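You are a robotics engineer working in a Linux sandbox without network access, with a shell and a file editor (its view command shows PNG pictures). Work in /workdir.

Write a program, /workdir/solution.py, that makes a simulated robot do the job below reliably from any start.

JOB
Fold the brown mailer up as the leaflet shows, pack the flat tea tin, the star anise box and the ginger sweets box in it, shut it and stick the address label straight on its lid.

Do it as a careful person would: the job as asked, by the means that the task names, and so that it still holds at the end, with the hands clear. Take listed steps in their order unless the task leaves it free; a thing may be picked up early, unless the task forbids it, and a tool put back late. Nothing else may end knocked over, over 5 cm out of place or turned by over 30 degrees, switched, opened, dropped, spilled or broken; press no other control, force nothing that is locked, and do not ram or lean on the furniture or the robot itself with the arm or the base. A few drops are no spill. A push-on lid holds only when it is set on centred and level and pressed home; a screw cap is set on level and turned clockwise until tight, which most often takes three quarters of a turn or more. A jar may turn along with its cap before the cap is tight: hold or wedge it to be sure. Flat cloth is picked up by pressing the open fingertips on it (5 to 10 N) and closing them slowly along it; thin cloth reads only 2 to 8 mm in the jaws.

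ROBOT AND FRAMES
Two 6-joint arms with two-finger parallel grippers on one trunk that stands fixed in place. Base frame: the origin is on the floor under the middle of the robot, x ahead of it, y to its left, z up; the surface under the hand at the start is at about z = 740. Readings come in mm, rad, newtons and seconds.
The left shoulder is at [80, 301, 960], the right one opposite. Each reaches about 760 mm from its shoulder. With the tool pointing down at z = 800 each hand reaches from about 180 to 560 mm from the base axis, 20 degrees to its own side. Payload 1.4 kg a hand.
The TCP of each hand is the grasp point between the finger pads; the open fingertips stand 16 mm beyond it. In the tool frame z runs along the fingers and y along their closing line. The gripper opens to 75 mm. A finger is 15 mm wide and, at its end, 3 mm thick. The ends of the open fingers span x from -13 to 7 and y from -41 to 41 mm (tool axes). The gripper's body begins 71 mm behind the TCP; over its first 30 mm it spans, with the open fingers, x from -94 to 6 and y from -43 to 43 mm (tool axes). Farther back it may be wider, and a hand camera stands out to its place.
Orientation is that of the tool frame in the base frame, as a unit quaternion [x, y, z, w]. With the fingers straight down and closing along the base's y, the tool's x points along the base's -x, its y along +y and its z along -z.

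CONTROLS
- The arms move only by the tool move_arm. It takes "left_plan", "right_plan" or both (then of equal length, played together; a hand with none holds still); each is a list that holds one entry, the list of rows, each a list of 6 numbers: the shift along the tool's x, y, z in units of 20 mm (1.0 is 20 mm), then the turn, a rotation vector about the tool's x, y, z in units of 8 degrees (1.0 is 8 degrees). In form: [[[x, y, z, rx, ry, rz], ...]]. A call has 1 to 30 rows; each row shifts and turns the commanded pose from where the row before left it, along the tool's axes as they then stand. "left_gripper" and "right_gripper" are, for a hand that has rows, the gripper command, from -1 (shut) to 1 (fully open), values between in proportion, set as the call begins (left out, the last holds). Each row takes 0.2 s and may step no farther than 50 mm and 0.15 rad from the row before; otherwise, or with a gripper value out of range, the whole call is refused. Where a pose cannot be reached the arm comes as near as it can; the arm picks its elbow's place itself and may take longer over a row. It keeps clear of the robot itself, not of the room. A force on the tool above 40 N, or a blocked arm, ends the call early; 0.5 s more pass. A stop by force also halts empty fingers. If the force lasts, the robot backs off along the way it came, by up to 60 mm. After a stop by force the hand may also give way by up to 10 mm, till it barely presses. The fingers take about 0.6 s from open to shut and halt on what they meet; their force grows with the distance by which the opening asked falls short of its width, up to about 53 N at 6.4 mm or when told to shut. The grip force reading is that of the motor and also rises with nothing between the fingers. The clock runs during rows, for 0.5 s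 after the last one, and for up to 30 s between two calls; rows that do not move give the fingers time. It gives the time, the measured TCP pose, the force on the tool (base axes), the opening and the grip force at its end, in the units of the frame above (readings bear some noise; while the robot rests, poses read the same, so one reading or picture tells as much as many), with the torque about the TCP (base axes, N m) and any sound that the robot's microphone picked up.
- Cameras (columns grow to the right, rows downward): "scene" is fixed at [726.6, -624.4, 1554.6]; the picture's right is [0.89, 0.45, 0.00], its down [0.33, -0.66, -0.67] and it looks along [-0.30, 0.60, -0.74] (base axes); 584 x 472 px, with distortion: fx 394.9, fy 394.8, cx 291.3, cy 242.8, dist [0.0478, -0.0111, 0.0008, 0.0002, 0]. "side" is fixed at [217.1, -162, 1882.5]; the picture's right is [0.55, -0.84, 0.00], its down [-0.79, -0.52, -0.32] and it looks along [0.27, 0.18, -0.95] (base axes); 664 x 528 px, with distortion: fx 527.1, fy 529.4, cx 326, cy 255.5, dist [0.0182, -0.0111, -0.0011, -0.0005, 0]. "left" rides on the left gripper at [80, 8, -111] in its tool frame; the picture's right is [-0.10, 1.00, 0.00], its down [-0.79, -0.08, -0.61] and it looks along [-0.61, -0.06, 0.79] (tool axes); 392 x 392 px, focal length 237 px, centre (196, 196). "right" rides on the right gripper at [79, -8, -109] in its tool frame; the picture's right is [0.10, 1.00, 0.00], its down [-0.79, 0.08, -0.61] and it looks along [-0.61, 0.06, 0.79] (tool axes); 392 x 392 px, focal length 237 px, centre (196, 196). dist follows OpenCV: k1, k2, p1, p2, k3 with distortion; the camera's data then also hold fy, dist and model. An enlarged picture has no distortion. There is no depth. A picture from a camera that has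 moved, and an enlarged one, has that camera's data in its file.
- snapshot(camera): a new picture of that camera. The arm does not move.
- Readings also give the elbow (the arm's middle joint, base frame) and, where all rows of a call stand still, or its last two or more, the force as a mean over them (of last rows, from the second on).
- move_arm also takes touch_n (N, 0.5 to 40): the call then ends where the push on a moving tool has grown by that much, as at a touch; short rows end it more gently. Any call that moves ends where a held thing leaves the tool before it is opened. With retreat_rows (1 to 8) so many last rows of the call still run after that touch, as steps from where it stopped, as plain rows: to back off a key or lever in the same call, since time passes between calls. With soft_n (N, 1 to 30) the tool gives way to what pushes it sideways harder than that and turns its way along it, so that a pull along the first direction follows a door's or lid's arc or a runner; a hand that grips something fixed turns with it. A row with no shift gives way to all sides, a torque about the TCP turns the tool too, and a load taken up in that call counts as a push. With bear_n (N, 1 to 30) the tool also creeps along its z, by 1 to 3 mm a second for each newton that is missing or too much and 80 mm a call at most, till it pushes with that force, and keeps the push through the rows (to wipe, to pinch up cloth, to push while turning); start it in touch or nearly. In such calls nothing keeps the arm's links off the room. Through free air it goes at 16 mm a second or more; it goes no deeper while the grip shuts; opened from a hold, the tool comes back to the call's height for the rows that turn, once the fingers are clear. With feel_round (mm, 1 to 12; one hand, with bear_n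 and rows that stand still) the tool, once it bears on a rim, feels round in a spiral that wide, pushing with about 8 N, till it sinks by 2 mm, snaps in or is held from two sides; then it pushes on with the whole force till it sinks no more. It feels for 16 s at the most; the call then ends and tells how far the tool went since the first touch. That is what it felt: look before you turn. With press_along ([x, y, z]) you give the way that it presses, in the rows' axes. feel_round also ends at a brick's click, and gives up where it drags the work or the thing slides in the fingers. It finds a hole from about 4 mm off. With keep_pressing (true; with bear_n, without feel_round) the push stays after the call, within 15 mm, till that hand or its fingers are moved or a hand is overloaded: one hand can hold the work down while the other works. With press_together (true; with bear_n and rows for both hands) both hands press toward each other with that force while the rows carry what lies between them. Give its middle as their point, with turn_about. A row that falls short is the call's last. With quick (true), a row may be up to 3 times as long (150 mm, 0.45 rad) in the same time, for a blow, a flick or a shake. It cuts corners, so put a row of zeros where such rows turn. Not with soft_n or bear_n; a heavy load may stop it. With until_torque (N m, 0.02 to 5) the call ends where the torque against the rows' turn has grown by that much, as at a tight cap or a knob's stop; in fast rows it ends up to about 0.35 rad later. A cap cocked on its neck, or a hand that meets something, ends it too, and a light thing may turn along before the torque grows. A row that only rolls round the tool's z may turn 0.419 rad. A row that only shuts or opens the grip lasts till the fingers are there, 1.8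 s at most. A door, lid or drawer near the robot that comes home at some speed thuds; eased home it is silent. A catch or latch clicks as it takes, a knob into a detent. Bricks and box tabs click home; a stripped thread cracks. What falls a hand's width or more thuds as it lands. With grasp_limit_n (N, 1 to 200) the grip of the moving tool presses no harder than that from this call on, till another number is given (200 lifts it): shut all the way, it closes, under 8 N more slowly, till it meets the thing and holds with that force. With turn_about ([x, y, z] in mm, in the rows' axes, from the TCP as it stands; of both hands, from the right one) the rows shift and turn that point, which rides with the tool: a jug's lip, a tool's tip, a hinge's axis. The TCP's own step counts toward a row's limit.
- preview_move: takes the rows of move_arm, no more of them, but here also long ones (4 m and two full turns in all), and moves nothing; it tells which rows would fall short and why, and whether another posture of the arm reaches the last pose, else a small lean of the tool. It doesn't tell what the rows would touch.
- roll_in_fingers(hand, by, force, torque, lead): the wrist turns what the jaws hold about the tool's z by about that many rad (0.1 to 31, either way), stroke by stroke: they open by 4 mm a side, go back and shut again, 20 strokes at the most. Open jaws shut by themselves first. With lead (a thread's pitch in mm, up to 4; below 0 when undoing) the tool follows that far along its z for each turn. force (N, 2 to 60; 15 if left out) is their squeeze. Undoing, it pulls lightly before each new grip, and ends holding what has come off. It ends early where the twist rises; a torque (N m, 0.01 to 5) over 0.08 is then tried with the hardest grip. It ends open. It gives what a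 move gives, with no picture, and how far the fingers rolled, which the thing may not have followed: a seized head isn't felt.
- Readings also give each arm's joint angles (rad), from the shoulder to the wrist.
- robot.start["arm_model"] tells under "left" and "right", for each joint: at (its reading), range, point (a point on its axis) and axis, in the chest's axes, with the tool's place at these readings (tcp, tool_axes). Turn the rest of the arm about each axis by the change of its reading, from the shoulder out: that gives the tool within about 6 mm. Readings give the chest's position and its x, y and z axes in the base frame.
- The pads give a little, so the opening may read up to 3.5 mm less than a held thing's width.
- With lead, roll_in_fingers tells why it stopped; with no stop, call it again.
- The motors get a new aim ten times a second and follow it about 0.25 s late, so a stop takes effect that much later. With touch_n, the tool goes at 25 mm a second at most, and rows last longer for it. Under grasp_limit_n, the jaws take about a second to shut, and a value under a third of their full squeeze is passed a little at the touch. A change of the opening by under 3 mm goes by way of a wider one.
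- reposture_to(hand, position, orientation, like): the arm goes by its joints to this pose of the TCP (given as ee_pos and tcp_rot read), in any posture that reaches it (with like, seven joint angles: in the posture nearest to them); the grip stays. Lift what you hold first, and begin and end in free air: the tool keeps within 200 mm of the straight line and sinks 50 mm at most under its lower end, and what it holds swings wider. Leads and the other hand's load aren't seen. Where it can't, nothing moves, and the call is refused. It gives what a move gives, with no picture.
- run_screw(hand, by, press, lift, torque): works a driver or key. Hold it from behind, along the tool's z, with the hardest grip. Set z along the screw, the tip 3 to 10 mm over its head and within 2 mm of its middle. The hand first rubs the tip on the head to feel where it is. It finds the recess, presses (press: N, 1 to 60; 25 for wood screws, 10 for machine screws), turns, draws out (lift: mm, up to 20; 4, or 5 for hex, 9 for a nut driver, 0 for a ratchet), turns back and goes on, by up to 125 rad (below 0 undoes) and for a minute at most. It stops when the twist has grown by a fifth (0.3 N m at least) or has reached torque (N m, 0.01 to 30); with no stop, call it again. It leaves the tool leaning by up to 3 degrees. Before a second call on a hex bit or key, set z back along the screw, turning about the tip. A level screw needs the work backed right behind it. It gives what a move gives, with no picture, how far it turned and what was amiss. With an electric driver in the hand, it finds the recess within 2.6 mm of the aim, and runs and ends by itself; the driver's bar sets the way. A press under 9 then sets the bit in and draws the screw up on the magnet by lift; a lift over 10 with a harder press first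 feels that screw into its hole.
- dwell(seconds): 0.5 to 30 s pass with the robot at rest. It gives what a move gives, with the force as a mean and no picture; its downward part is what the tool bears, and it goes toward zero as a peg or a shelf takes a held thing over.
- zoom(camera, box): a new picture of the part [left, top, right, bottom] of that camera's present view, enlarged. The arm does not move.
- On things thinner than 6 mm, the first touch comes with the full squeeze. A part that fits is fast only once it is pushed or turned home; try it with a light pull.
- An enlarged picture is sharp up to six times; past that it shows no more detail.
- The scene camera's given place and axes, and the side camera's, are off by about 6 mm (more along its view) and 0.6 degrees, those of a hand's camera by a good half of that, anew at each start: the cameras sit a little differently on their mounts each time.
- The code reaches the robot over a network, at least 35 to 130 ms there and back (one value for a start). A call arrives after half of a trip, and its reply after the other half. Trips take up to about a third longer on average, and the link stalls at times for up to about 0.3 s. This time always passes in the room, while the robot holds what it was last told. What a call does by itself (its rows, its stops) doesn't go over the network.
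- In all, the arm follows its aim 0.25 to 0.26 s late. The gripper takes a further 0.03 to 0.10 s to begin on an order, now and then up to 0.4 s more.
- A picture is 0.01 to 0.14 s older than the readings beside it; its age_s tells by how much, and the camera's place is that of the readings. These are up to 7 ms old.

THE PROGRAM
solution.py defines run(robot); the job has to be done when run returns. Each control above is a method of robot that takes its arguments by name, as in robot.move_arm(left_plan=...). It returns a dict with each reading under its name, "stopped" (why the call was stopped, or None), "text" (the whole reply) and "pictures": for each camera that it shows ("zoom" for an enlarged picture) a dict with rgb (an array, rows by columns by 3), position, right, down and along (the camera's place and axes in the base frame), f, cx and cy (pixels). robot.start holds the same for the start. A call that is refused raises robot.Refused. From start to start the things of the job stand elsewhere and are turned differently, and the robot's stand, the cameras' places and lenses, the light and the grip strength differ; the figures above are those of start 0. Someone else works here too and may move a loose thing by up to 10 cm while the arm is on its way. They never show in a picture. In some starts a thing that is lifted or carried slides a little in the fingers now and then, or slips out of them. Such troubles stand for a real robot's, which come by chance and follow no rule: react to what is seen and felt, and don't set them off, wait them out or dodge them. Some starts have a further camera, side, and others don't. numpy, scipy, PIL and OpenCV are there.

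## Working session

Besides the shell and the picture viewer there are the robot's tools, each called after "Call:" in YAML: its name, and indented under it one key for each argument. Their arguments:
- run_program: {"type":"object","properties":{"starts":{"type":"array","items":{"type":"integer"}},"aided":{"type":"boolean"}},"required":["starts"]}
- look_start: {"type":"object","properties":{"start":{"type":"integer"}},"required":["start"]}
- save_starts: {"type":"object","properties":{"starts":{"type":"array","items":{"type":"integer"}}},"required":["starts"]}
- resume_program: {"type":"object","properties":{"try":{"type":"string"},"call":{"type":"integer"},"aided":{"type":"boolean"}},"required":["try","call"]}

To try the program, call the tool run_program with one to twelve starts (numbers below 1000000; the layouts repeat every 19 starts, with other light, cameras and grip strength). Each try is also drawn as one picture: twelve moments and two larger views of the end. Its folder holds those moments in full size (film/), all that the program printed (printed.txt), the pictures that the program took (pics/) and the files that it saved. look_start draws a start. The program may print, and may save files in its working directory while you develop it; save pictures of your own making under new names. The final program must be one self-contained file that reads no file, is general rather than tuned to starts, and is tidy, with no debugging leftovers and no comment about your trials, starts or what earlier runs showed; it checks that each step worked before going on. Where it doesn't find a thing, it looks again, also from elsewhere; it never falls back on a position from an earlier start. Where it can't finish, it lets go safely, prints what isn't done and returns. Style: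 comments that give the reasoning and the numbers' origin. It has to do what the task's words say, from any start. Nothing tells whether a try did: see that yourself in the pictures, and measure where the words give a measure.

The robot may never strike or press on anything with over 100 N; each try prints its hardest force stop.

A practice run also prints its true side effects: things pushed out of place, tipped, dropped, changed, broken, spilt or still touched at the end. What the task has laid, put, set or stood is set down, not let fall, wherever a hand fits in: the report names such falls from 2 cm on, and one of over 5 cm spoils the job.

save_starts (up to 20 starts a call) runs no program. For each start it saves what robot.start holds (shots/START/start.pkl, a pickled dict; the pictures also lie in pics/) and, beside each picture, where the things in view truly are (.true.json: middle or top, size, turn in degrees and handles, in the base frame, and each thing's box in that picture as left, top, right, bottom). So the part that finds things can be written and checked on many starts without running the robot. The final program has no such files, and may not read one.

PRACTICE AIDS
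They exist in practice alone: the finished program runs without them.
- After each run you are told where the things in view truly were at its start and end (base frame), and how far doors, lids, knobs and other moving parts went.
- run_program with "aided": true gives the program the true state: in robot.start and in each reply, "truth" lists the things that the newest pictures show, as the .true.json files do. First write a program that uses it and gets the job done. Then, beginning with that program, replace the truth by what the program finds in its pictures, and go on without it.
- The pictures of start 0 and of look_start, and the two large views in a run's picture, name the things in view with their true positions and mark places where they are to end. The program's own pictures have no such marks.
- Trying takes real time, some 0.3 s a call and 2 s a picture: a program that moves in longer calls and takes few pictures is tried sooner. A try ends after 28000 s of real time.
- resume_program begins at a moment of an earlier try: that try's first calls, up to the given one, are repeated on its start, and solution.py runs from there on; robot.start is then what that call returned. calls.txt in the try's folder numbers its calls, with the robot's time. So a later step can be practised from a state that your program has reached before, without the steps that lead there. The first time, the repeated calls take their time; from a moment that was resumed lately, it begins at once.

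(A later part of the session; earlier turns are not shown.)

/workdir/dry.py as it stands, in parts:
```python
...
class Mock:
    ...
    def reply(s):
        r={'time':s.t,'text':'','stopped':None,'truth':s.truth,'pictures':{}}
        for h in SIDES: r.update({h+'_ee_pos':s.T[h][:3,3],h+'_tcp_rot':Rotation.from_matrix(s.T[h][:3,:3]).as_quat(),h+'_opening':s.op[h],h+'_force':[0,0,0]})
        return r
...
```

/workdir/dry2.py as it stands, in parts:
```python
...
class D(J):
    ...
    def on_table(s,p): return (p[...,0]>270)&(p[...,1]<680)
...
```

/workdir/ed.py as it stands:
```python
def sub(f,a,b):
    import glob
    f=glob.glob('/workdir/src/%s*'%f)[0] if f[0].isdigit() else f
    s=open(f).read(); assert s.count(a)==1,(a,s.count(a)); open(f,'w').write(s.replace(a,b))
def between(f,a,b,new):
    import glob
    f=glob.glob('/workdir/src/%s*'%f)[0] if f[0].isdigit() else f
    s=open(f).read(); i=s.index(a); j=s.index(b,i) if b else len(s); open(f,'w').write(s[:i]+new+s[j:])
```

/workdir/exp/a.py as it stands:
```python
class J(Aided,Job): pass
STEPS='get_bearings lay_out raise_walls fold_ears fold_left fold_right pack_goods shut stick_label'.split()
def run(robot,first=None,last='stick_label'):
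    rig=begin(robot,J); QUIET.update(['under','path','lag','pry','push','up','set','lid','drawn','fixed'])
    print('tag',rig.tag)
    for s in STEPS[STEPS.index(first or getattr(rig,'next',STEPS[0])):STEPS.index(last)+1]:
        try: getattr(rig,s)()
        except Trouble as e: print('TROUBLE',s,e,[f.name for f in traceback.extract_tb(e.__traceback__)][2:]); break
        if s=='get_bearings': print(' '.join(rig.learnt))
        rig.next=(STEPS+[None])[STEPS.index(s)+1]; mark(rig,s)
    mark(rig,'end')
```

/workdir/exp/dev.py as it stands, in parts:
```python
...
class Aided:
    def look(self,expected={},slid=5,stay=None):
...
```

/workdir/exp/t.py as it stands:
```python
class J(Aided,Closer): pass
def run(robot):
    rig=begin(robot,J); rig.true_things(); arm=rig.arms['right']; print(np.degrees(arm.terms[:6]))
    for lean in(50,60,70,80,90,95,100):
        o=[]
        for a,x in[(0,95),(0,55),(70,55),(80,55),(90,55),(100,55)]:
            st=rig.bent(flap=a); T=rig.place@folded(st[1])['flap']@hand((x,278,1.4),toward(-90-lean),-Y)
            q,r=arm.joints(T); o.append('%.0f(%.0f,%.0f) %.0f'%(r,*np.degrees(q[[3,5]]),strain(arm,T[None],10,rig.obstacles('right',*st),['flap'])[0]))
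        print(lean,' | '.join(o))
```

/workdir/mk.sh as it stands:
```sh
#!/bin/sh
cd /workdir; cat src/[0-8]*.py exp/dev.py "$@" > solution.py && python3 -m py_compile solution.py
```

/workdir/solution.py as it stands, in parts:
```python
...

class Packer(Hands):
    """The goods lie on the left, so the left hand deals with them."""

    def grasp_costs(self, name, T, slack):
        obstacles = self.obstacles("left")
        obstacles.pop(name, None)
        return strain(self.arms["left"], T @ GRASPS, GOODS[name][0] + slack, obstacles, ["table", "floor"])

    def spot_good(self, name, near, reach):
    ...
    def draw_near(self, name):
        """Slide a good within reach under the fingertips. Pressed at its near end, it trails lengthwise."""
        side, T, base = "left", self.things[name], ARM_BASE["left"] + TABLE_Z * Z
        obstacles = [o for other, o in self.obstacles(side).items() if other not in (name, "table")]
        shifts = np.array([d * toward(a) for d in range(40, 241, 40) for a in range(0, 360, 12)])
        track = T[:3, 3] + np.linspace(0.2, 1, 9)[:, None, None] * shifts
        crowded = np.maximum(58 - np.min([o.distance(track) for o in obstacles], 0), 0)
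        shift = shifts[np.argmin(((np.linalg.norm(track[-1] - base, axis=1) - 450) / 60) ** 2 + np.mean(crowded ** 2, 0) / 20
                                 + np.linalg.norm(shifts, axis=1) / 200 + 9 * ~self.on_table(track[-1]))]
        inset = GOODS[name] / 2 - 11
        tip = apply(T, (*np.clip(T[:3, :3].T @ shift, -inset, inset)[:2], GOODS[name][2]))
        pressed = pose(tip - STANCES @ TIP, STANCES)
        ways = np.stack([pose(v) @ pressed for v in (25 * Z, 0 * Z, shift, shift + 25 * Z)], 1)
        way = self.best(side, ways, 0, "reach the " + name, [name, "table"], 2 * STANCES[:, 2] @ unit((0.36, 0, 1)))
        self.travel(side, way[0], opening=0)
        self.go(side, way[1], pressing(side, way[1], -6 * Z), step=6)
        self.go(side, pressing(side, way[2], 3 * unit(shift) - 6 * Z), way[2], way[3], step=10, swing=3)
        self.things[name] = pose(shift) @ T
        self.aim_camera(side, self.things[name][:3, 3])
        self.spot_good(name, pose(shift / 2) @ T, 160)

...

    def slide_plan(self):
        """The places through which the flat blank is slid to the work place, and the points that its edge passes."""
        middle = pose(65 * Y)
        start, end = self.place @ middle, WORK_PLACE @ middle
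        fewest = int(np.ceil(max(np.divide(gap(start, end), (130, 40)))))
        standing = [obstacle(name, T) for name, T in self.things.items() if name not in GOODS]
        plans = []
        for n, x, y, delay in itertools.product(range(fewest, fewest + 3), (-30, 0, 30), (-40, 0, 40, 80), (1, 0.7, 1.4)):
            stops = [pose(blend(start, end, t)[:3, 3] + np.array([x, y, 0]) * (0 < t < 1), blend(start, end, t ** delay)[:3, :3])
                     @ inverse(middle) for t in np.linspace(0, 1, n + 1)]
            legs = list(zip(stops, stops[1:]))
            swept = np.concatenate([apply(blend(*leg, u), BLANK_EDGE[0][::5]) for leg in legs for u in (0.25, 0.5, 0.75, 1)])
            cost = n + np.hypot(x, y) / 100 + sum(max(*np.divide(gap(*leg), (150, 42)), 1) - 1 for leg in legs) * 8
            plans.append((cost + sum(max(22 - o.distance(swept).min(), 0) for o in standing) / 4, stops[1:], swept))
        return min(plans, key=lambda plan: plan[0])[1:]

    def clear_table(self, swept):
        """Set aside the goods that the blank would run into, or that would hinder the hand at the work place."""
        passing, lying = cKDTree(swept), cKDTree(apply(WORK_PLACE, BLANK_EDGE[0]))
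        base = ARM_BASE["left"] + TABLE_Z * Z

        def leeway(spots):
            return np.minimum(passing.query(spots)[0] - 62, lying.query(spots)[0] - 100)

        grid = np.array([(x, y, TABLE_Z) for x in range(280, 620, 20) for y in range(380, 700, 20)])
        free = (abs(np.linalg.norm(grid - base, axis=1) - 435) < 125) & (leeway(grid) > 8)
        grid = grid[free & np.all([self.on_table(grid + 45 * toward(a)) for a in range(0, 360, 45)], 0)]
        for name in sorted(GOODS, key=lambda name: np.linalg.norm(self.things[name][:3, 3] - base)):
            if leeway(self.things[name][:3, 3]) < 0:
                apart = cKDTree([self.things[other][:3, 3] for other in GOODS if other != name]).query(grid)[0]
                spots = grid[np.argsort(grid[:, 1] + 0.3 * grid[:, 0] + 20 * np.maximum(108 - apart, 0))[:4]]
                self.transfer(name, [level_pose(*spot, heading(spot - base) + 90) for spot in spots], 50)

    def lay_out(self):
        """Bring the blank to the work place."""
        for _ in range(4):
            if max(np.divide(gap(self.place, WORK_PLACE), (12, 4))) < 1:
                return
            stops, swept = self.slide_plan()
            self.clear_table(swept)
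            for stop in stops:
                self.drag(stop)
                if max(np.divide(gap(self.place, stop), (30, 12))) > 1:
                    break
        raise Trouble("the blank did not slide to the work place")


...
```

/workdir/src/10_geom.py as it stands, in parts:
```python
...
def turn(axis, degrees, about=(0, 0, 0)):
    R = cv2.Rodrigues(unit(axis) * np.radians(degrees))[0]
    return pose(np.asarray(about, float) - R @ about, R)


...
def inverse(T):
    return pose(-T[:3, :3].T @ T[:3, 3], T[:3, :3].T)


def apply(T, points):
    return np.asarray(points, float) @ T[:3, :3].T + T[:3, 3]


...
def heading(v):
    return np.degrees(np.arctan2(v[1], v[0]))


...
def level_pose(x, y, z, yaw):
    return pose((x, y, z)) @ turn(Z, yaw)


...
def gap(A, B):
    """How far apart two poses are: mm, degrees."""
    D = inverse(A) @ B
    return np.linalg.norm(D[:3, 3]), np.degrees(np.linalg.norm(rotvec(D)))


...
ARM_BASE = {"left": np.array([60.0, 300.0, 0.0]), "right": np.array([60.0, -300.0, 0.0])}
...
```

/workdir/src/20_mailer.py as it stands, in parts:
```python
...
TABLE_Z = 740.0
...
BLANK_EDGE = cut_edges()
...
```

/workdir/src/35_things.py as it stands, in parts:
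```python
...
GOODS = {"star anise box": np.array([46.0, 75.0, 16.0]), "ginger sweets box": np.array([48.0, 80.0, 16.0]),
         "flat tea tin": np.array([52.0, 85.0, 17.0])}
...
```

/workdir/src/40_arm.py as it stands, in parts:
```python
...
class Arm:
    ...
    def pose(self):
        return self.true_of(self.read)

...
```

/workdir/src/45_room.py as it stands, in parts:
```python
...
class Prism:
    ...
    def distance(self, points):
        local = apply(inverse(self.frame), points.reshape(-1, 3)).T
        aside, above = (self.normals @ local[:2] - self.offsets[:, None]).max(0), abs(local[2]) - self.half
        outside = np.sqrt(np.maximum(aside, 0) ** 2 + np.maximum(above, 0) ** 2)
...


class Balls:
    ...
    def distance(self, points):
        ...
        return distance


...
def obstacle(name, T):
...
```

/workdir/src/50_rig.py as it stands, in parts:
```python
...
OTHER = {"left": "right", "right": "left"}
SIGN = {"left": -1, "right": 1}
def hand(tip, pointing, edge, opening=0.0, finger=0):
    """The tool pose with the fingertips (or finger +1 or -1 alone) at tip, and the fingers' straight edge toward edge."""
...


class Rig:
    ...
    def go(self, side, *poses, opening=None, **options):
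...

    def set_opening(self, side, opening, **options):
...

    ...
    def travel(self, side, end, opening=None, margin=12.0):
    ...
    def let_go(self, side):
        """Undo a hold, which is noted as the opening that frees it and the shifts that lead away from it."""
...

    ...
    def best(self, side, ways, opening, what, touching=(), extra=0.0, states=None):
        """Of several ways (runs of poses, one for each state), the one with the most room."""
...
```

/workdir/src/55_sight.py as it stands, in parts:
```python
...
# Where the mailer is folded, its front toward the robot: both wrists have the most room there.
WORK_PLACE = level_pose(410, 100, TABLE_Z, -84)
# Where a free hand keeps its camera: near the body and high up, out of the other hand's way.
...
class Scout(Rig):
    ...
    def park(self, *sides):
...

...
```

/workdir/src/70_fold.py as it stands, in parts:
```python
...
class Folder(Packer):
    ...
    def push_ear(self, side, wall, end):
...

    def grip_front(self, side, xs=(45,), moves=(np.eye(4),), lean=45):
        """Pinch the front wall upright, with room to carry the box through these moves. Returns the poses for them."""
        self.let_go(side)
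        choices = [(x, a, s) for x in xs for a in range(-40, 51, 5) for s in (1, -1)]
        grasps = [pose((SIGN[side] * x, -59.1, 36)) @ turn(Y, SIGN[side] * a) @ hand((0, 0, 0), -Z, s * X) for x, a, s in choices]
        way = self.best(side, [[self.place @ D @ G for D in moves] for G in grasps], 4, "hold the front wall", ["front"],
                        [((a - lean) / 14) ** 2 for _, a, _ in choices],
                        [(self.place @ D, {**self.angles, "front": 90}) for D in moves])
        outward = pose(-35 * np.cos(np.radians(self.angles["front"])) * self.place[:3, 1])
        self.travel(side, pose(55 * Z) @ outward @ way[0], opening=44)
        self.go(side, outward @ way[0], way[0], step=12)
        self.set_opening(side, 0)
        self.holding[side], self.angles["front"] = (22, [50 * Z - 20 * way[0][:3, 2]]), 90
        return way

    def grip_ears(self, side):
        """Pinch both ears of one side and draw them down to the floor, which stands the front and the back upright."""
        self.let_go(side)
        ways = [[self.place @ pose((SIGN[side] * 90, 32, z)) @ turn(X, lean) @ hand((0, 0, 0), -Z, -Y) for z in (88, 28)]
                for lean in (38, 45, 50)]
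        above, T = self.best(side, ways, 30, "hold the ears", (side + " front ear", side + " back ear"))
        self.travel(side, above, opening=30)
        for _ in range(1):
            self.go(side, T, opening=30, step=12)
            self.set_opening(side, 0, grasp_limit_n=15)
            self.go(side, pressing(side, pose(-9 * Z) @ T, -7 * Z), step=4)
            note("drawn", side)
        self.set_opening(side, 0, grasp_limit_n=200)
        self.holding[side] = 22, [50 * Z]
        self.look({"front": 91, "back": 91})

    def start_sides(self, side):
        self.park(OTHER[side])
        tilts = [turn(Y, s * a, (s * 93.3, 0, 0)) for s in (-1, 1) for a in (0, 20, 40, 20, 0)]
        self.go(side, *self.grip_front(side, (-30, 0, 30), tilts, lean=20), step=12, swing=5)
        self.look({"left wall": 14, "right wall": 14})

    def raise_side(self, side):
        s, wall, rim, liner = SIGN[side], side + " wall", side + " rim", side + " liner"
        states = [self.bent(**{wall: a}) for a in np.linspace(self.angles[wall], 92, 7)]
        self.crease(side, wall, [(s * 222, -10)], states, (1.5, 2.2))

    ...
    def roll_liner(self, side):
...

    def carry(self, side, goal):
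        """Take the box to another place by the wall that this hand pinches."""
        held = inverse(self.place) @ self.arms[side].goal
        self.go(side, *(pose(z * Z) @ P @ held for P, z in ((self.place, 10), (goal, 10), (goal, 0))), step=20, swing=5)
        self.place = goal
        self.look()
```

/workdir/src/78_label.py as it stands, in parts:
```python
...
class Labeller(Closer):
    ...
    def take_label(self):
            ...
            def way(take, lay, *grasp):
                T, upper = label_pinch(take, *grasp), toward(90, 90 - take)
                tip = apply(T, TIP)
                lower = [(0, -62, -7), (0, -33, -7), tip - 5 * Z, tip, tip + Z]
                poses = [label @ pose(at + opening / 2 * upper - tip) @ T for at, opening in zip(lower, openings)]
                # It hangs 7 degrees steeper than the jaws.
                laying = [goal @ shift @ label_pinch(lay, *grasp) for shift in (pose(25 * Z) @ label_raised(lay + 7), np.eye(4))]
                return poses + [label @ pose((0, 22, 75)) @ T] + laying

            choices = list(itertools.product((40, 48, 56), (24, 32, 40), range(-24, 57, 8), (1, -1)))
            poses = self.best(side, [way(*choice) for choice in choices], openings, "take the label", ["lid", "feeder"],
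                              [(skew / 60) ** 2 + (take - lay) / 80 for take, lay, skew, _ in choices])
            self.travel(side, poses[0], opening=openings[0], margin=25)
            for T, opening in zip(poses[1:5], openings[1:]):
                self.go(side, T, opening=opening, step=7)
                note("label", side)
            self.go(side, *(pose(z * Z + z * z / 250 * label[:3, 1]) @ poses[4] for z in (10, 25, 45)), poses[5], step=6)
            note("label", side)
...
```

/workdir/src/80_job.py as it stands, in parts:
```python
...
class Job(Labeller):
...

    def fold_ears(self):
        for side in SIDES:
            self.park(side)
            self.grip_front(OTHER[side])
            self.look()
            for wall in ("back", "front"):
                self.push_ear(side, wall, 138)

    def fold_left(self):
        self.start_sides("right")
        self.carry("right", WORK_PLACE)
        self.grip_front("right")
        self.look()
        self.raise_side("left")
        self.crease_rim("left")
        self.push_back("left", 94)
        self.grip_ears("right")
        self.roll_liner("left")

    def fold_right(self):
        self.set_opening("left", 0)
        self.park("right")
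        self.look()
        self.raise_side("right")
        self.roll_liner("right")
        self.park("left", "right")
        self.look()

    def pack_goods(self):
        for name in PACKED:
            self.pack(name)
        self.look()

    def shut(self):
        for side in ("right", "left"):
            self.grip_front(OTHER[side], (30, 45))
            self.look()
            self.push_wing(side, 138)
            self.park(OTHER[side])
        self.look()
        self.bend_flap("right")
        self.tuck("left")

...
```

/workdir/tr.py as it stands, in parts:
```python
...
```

```bash
cd /workdir; python3 - <<'E'
from ed import *
between('70','    def start_sides','    def raise_side','''    def fold_ears(self, side):
        """Turn one side's ears in. Then tilt the box onto that side, which bends its wall up off the table."""
        s = SIGN[side]
        tilts = [WORK_PLACE @ turn(Y, s * a, (s * 93.3, 0, 0)) for a in (0, 20, 40, 20, 0)]
        self.park(side)
        self.grip_front(OTHER[side], (30, 45), tilts)
        for wall in ("back", "front"):
            self.push_ear(side, wall, 138)
        self.carry(OTHER[side], [pose(6 * Z) @ self.place, pose(6 * Z) @ WORK_PLACE, *tilts[1:]], {side + " wall": 14})

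''')
between('70','    def grip_front','    def grip_ears','''    def grip_front(self, side, xs=(45,), places=()):
        """Pinch the front wall upright, with room to carry the box through these places."""
        self.let_go(side)
        places = [self.place, *places]
        choices = [(x, a, s) for x in xs for a in range(-40, 51, 5) for s in (1, -1)]
        grasps = [pose((SIGN[side] * x, -59.1, 36)) @ turn(Y, SIGN[side] * a) @ hand((0, 0, 0), -Z, s * X) for x, a, s in choices]
        T = self.best(side, [[place @ G for place in places] for G in grasps], 4, "hold the front wall", ["front"],
                      [((a - 45) / 14) ** 2 for _, a, _ in choices], [(place, {**self.angles, "front": 90}) for place in places])[0]
        outward = pose(-35 * np.cos(np.radians(self.angles["front"])) * self.place[:3, 1])
        self.travel(side, pose(55 * Z) @ outward @ T, opening=44)
        self.go(side, outward @ T, T, step=12)
        self.set_opening(side, 0)
        self.holding[side] = 22, [50 * Z - 20 * T[:3, 2]]
        self.look({"front": 90})

''')
between('70','    def carry',None,'''    def carry(self, side, places, expected):
        """Take the box through these places by the wall that this hand pinches."""
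        self.go(side, *(places @ inverse(self.place) @ self.arms[side].goal), step=12, swing=5)
        self.place = places[-1]
        self.look(expected)
''')
between('80','    def fold_ears','        self.raise_side("left")','''    def turn_ears_in(self):
        self.fold_ears("right")
        self.fold_ears("left")

    def fold_left(self):
''')
sub('80','''(30, 45))
            self.look()
''','''(30, 45))
''')
sub('exp/a.py','fold_ears','turn_ears_in')
sub('78','(40, 48, 56), (24, 32, 40), range(-24, 57, 8)','(40, 48, 56, 64), (22, 31, 40), range(-24, 57, 8)')
sub('78','(0, -62, -7)','(0, -57, -7)')
E
./mk.sh exp/a.py; export OMP_NUM_THREADS=1 OPENBLAS_NUM_THREADS=1; (V=1 WP=410,90,740,-80 python3 dry2.py stick_label stick_label 1 3 6 9 13 16; V=1 python3 dry2.py raise_walls shut 18 ) > /tmp/o0 2>&1 & (for w in 410,90,740,-80 425,90,740,-80; do WP=$w python3 dry2.py raise_walls shut 18; done) >/tmp/o1 2>&1; wait; cat /tmp/o0 /tmp/o1 | tr '\n' ';' | sed 's/== /\n/g; s/  */ /g'
```

```text
layout 1 410,90 -105.0; 49/55/180; -50/55/180; -15/85/180; 14/63/106 20/40/97; r take the label cost max 3.0 at 0, mean 0.5; 0/90/120; 49/55/180; -50/55/180; -50/55/180; 49/55/180; 23 calls 77 s cpu 2;
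layout 3 410,90 -121.0; 49/55/180; -50/55/180; -19/85/-180; 9/63/106 20/40/97; 0/90/120; 49/55/180; -50/55/180; -50/55/180; 49/55/180; 23 calls 77 s cpu 2;
layout 6 410,90 -89.0; 49/55/180; -50/55/180; -11/77/-180; 51/38/-77 28/30/-81; r take the label cost max 1.9 at 7, mean 0.3; 0/90/120; 49/55/180; -50/55/180; -50/55/180; 49/55/180; 23 calls 79 s cpu 3;
layout 9 410,90 -52.0; 49/55/180; -50/55/180; -20/85/-180; 59/38/-77 28/30/-81; r take the label cost max 1.9 at 7, mean 0.3; 0/90/120; 49/55/180; -50/55/180; -50/55/180; 49/55/180; 23 calls 79 s cpu 3;
layout 13 410,90 -56.0; 49/55/180; -50/55/180; 12/85/180; -27/63/74 -0/40/83; 0/90/120; 49/55/180; -50/55/180; -50/55/180; 49/55/180; 23 calls 74 s cpu 2;
layout 16 410,90 -116.0; 49/55/180; -50/55/180; -28/85/-180; 45/38/-77 28/30/-81; r take the label cost max 1.9 at 7, mean 0.3; 0/90/120; 49/55/180; -50/55/180; -50/55/180; 49/55/180; 23 calls 80 s cpu 3;
layout 18 410,100 164.0; 50/55/-180; -49/55/-180; -49/55/-180; -66/35/90 -63/32/90 -72/21/90 -72/21/75 -72/21/60 -72/21/45; -69/10/105 -69/10/90 WHY -69/10/105 room 7 | table 4@-8,-80 | lid 3@1,-16 | flap 2@2,-6; l fold the flap cost max 4.0 at 0, mean 2.1; 50/55/-180; -69/10/105 -69/10/90 -72/21/75 -86/21/75 -86/21/90; -49/55/-180; 0/66/-90 0/54/-90 0/43/-90 WHY 0/66/-90 room 27 | table 0@4,14 | slab 5@-44,-140 | front 0@2,-6; l fold the front cost max 5.2 at 0, mean 0.8; -49/55/-180; 0/54/-90; -49/55/-180; -72/21/75 -78/32/75 -90/43/75; -49/55/-180; 50/55/-180; -84/50/-180 -84/50/180 -84/70/-180 -84/90/180 -84/70/-180 -84/50/180; l hold the front wall cost max 1.9 at 0, mean 1.9; 50/55/-180; 90/43/-75 78/32/-75 63/32/-75; 50/55/-180; 72/21/-105; 50/55/-180; 50/55/-180; -49/55/-180; 96/40/-180 96/60/-180 96/80/-180 96/60/-180 96/40/-180 WHY 96/80/-180 room 11 | front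 -0@1,14 | right front ear 7@-5,-54 | right liner 9@80,-111; r hold the front wall cost max 3.7 at 3, mean 3.4; -49/55/-180; -78/32/75 -63/32/75 -47/32/75; -49/55/-180; -67/54/30 -90/54/-0; -49/55/-180; -49/55/-180; -58/21/105; -49/55/-180; -48/24/106 -46/30/111 -44/35/116 -41/39/120 -34/46/130 -23/53/146 -5/57/167 6/58/-180; -49/55/-180; -90/43/45; -49/55/-180; 6/40/-180; -49/55/-180; -32/37/127 -28/40/133 -25/43/139 -19/46/147 -8/49/161 6/51/180; TROUBLE the left liner's tabs did not click into their slots ['fold_left', 'roll_liner']; 168 calls 476 s cpu 41;
layout 18 410,90 164.0; l fold the flap cost max 2.6 at 0, mean 1.6; l fold the front cost max 14.6 at 0, mean 2.1; TROUBLE the left hand has no room to fold the front ['raise_walls', 'push_front', 'crease', 'sweep', 'stroke', 'checked']; 31 calls 115 s cpu 12;
layout 18 425,90 164.0; l fold the flap cost max 3.1 at 0, mean 1.9; l fold the flap cost max 2.5 at 1, mean 0.6; l fold the front cost max 3.4 at 0, mean 0.6; l hold the front wall cost max 1.6 at 0, mean 1.6; r hold the front wall cost max 3.6 at 3, mean 3.4; TROUBLE the left liner's tabs did not click into their slots ['fold_left', 'roll_liner']; 168 calls 480 s cpu 33;
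```

```bash
cd /workdir; sed -i "s/'text':''/'text':'click'/" dry.py; export OMP_NUM_THREADS=1 OPENBLAS_NUM_THREADS=1; (for w in 422,100,740,-81 422,130,740,-81; do WP=$w python3 dry2.py raise_walls stick_label 9; done ) > /tmp/o0 2>&1 & (for w in 422,75,740,-81 435,105,740,-85; do WP=$w python3 dry2.py raise_walls stick_label 9; done) >/tmp/o1 2>&1; wait; cat /tmp/o0 /tmp/o1 | tr '\n' ';' | sed 's/== /\n/g; s/  */ /g'
```

```text
layout 9 422,100 -52.0; l fold the flap cost max 3.4 at 0, mean 2.1; l fold the flap cost max 2.7 at 1, mean 0.7; l fold the front cost max 5.6 at 0, mean 0.9; l hold the front wall cost max 1.6 at 0, mean 1.6; r hold the front wall cost max 5.2 at 3, mean 4.9; l set the ginger sweets box down cost max 2.5 at 0, mean 2.5; l set the star anise box down cost max 3.1 at 0, mean 3.1; l hold the front wall cost max 1.6 at 0, mean 1.6; r take the label cost max 1.7 at 7, mean 0.3; 275 calls 776 s cpu 63;
layout 9 422,130 -52.0; l fold the flap cost max 3.4 at 0, mean 2.4; l fold the flap cost max 2.7 at 1, mean 0.8; l fold the front cost max 5.6 at 0, mean 0.9; l hold the front wall cost max 1.6 at 0, mean 1.6; r hold the front wall cost max 10000.0 at 3, mean 1668.2; TROUBLE the right hand has no room to hold the front wall ['turn_ears_in', 'fold_ears', 'grip_front', 'best', 'checked']; 76 calls 280 s cpu 28;
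layout 9 422,75 -52.0; l fold the flap cost max 3.4 at 0, mean 1.9; l fold the front cost max 5.6 at 0, mean 0.9; l hold the front wall cost max 2.0 at 3, mean 1.9; r hold the front wall cost max 2.5 at 3, mean 2.1; l set the ginger sweets box down cost max 2.5 at 0, mean 2.5; l set the star anise box down cost max 3.1 at 0, mean 3.1; l hold the front wall cost max 1.6 at 0, mean 1.6; 275 calls 782 s cpu 67;
layout 9 435,105 -52.0; l fold the flap cost max 5.4 at 0, mean 3.6; l fold the flap cost max 3.9 at 1, mean 1.0; l fold the front cost max 1.9 at 0, mean 0.3; l hold the front wall cost max 1.6 at 0, mean 1.6; r hold the front wall cost max 10000.0 at 3, mean 1668.2; TROUBLE the right hand has no room to hold the front wall ['turn_ears_in', 'fold_ears', 'grip_front', 'best', 'checked']; 77 calls 281 s cpu 30;
```

```bash
cd /workdir; python3 - <<'E'
from ed import *
sub('70','tilts = [WORK_PLACE @ turn(Y','tilts = [WORK_PLACE @ pose(-1.2 * s * a * X) @ turn(Y')
sub('55','level_pose(410, 100, TABLE_Z, -84)','level_pose(412, 105, TABLE_Z, -81)')
sub('65','''    def slide_plan(self):
        """The places through which the flat blank is slid to the work place, and the points that its edge passes."""
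        middle = pose(65 * Y)
        start, end = self.place @ middle, WORK_PLACE @ middle
''','''    def crowding(self, points):
        """By how many mm the feeder and the leaflet come too near to these points."""
        return sum(max(22 - obstacle(name, T).distance(points).min(), 0) for name, T in self.things.items() if name not in GOODS)

    def slide_plan(self, goal):
        """The places through which the flat blank is slid to a goal, and the points that its edge passes."""
        middle = pose(65 * Y)
        start, end = self.place @ middle, goal @ middle
''')
sub('65','''        standing = [obstacle(name, T) for name, T in self.things.items() if name not in GOODS]
''','')
sub('65','sum(max(22 - o.distance(swept).min(), 0) for o in standing) / 4','self.crowding(swept) / 4')
sub('65','def clear_table(self, swept):','def clear_table(self, swept, goal):')
sub('65','cKDTree(apply(WORK_PLACE, BLANK_EDGE[0]))','cKDTree(apply(goal, BLANK_EDGE[0]))')
sub('65','''        """Bring the blank to the work place."""
        for _ in range(4):
            if max(np.divide(gap(self.place, WORK_PLACE), (12, 4))) < 1:
                return
            stops, swept = self.slide_plan()
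            self.clear_table(swept)
''','''        """Bring the blank to the work place, far enough out for a hand to get between the slab and its front edge."""
        goal = min((pose((14, y, 0)) @ WORK_PLACE for y in range(-15, 50, 8)), key=lambda T: self.crowding(apply(T, BLANK_EDGE[0])))
        for _ in range(5):
            stops, swept = self.slide_plan(goal)
            self.clear_table(swept, goal)
            if max(np.divide(gap(self.place, goal), (9, 4))) < 1:
                return
''')
sub('65','fewest = int(np.ceil(max(np.divide(gap(start, end), (130, 40)))))','fewest = 1 + int(max(np.divide(gap(start, end), (130, 40))))')
E
./mk.sh exp/a.py; export OMP_NUM_THREADS=1 OPENBLAS_NUM_THREADS=1; python3 dry2.py lay_out stick_label 0 12 13 4 > /tmp/o0 2>&1 & python3 dry2.py lay_out stick_label 17 18 2 11 >/tmp/o1 2>&1; wait; cat /tmp/o0 /tmp/o1 | grep -v 'cost max [123]\.' | tr '\n' ';' | sed 's/== /\n/g; s/  */ /g'
```

```text
layout 0 465,142 118.0; moved star 340,460; moved ging 600,440; drag 426,212 150; drag 408,225 -177; drag 390,217 -145; drag 384,194 -113; drag 426,122 -81; 349 calls 935 s cpu 51;
layout 12 344,92 -97.0; moved star 540,420; moved ging 400,500; drag 384,191 -89; drag 426,130 -81; r fold the right liner cost max 16.0 at 0, mean 2.6; TROUBLE the right hand has no room to fold the right liner ['fold_right', 'raise_side', 'crease', 'sweep', 'stroke', 'checked']; 180 calls 529 s cpu 33;
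layout 13 415,121 -56.0; moved ging 580,400; drag 426,90 -81; r roll the liner over cost max 4.2 at 0, mean 0.5; 297 calls 825 s cpu 43;
layout 4 428,95 -82.0; moved flat 340,440; moved ging 540,380; 294 calls 803 s cpu 40;
layout 17 348,15 -107.0; moved flat 540,380; moved ging 340,440; moved star 460,460; drag 385,53 -94; drag 426,90 -81; r fold the right liner cost max 6.6 at 0, mean 1.1; r roll the liner over cost max 14.8 at 0, mean 2.9; TROUBLE the right hand has no room to roll the liner over ['fold_right', 'roll_liner', 'roll', 'best', 'checked']; 194 calls 560 s cpu 35;
layout 18 496,230 164.0; moved ging 540,540; drag 437,300 -167; drag 411,275 -138; drag 396,237 -109; drag 426,114 -81; 331 calls 909 s cpu 46;
layout 2 387,133 -91.0; moved flat 340,440; drag 426,90 -81; drew ging 554,556 -> 481,523; 302 calls 841 s cpu 48;
layout 11 459,90 -118.0; drag 426,90 -81; l fold the flap cost max 4.2 at 0, mean 2.3; r fold the right liner cost max 5.1 at 0, mean 0.9; r roll the liner over cost max 5.6 at 0, mean 0.6; drew ging 760,323 -> 525,273; drew ging 525,273 -> 513,235; drew ging 513,235 -> 509,275; drew ging 509,275 -> 513,235; drew ging 513,235 -> 509,275; drew ging 509,275 -> 513,235; drew ging 513,235 -> 509,275; TROUBLE the ginger sweets box could not be picked up ['pack_goods', 'pack', 'transfer', 'transfer', 'take']; 210 calls 624 s cpu 35;
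```

```bash
cd /workdir; python3 - <<'E'
from ed import *
between('65','        shift = shifts[np.argmin(','        inset =','''        costs = ((np.linalg.norm(track[-1] - base, axis=1) - 450) / 60) ** 2 + np.linalg.norm(shifts, axis=1) / 200
        costs += np.mean(crowded ** 2, 0) / 20 + 9 * ~self.on_table(track[-1])
        shift = shifts[min(np.argsort(costs)[:25], key=lambda i: costs[i] + self.grasp_costs(name, lengthwise(track[-1, i]), 18).min())]
''')
sub('65','''class Packer(Hands):''','''def lengthwise(spot):
    """A good's pose at this spot with its length toward the left arm, which is the easiest to grasp."""
    return level_pose(*spot, heading(spot - ARM_BASE["left"]) + 90)


class Packer(Hands):''')
sub('65','[level_pose(*spot, heading(spot - base) + 90) for spot in spots]','[lengthwise(spot) for spot in spots]')
between('80','    def fold_right','    def pack_goods','''    def fold_right(self):
        self.set_opening("left", 0)
        self.park("right")
        # The right hand has to get in low between the feeder and the box.
        feeder, lane = obstacle("feeder", self.things["feeder"]), [(x, -20, 10) for x in (240, 280, 320)]
        places = [pose((x, y, 0)) @ WORK_PLACE @ turn(Z, a) for x in (-20, 0, 20) for y in (0, 20, 40, 60) for a in (0, -8, -16)]
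        self.shift("left", min(places, key=lambda T: sum(gap(T, WORK_PLACE)) + 3 * max(50 - feeder.distance(apply(T, lane)).min(), 0)))
        self.raise_side("right")
        self.roll_liner("right")
        self.park("right")
        self.shift("left", WORK_PLACE)
        self.park("left")
        self.look()

''')
open('src/70_fold.py','a').write('''
    def shift(self, side, goal):
        self.carry(side, [pose(6 * Z) @ self.place, pose(6 * Z) @ goal, goal], {})
''')
E
./mk.sh exp/a.py; export OMP_NUM_THREADS=1 OPENBLAS_NUM_THREADS=1; python3 dry2.py lay_out stick_label 12 13 1 15 > /tmp/o0 2>&1 & python3 dry2.py lay_out stick_label 17 11 3 10 >/tmp/o1 2>&1; wait; cat /tmp/o0 /tmp/o1 | grep -v 'cost max [123]\.' | tr '\n' ';' | sed 's/== /\n/g; s/  */ /g'
```

```text
layout 12 344,92 -97.0; moved star 540,420; moved ging 400,500; drag 384,191 -89; drag 426,130 -81; 320 calls 871 s cpu 40;
layout 13 415,121 -56.0; moved ging 580,400; drag 426,90 -81; 299 calls 826 s cpu 40;
layout 1 340,54 -105.0; drew flat 249,297 -> 323,525; moved flat 600,380; moved star 340,440; moved ging 460,440; drag 426,90 -81; 320 calls 867 s cpu 51;
layout 15 434,121 -132.0; moved flat 340,440; moved star 600,380; drew ging 711,170 -> 672,178; moved ging 500,440; drag 394,147 -106; drag 426,90 -81; 331 calls 896 s cpu 49;
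layout 17 348,15 -107.0; moved flat 540,380; moved ging 340,440; moved star 460,460; drag 385,53 -94; drag 426,90 -81; 327 calls 877 s cpu 40;
layout 11 459,90 -118.0; drag 426,90 -81; l fold the flap cost max 4.2 at 0, mean 2.3; drew ging 760,323 -> 525,273; drew ging 525,273 -> 489,289; drew ging 489,289 -> 521,266; drew ging 521,266 -> 494,296; drew ging 494,296 -> 521,266; drew ging 521,266 -> 494,296; drew ging 494,296 -> 521,266; TROUBLE the ginger sweets box could not be picked up ['pack_goods', 'pack', 'transfer', 'transfer', 'take']; 212 calls 622 s cpu 33;
layout 3 358,-37 -121.0; moved star 340,440; moved ging 540,380; drag 357,62 -96; drag 426,90 -81; l fold the flap cost max 4.5 at 0, mean 2.4; drew flat 668,366 -> 511,333; 323 calls 877 s cpu 47;
layout 10 408,74 -109.0; moved flat 340,440; drag 426,90 -81; 300 calls 826 s cpu 50;
```

```bash
cd /workdir; python3 - <<'E'
from ed import *
sub('65','if leeway(self.things[name][:3, 3]) < 0:','if leeway(self.things[name][:3, 3]) < 0 or self.grasp_costs(name, self.things[name], 18).min() > 3:')
sub('exp/a.py',"def run(robot,first=None,last='stick_label'):\n","""def run(robot):
    out=sys.stdout; sys.stdout=open('log.txt','w',buffering=1); t0=time.time()
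    try: go(robot)
    except Exception: print(traceback.format_exc()[-900:])
    sys.stdout=out; L=open('log.txt').read().split('\\n'); print('\\n'.join(L[:1]+L[-4:]),'real %.0f cpu %.0f'%(time.time()-t0,time.process_time()))
def go(robot,first=None,last='stick_label'):
""")
E
./mk.sh exp/a.py; du -sh state; mv state state_old; mkdir state; df -h . | tail -1
```

```text
23M	state
/dev/vda        252G  1.9G   80G   3% /
```

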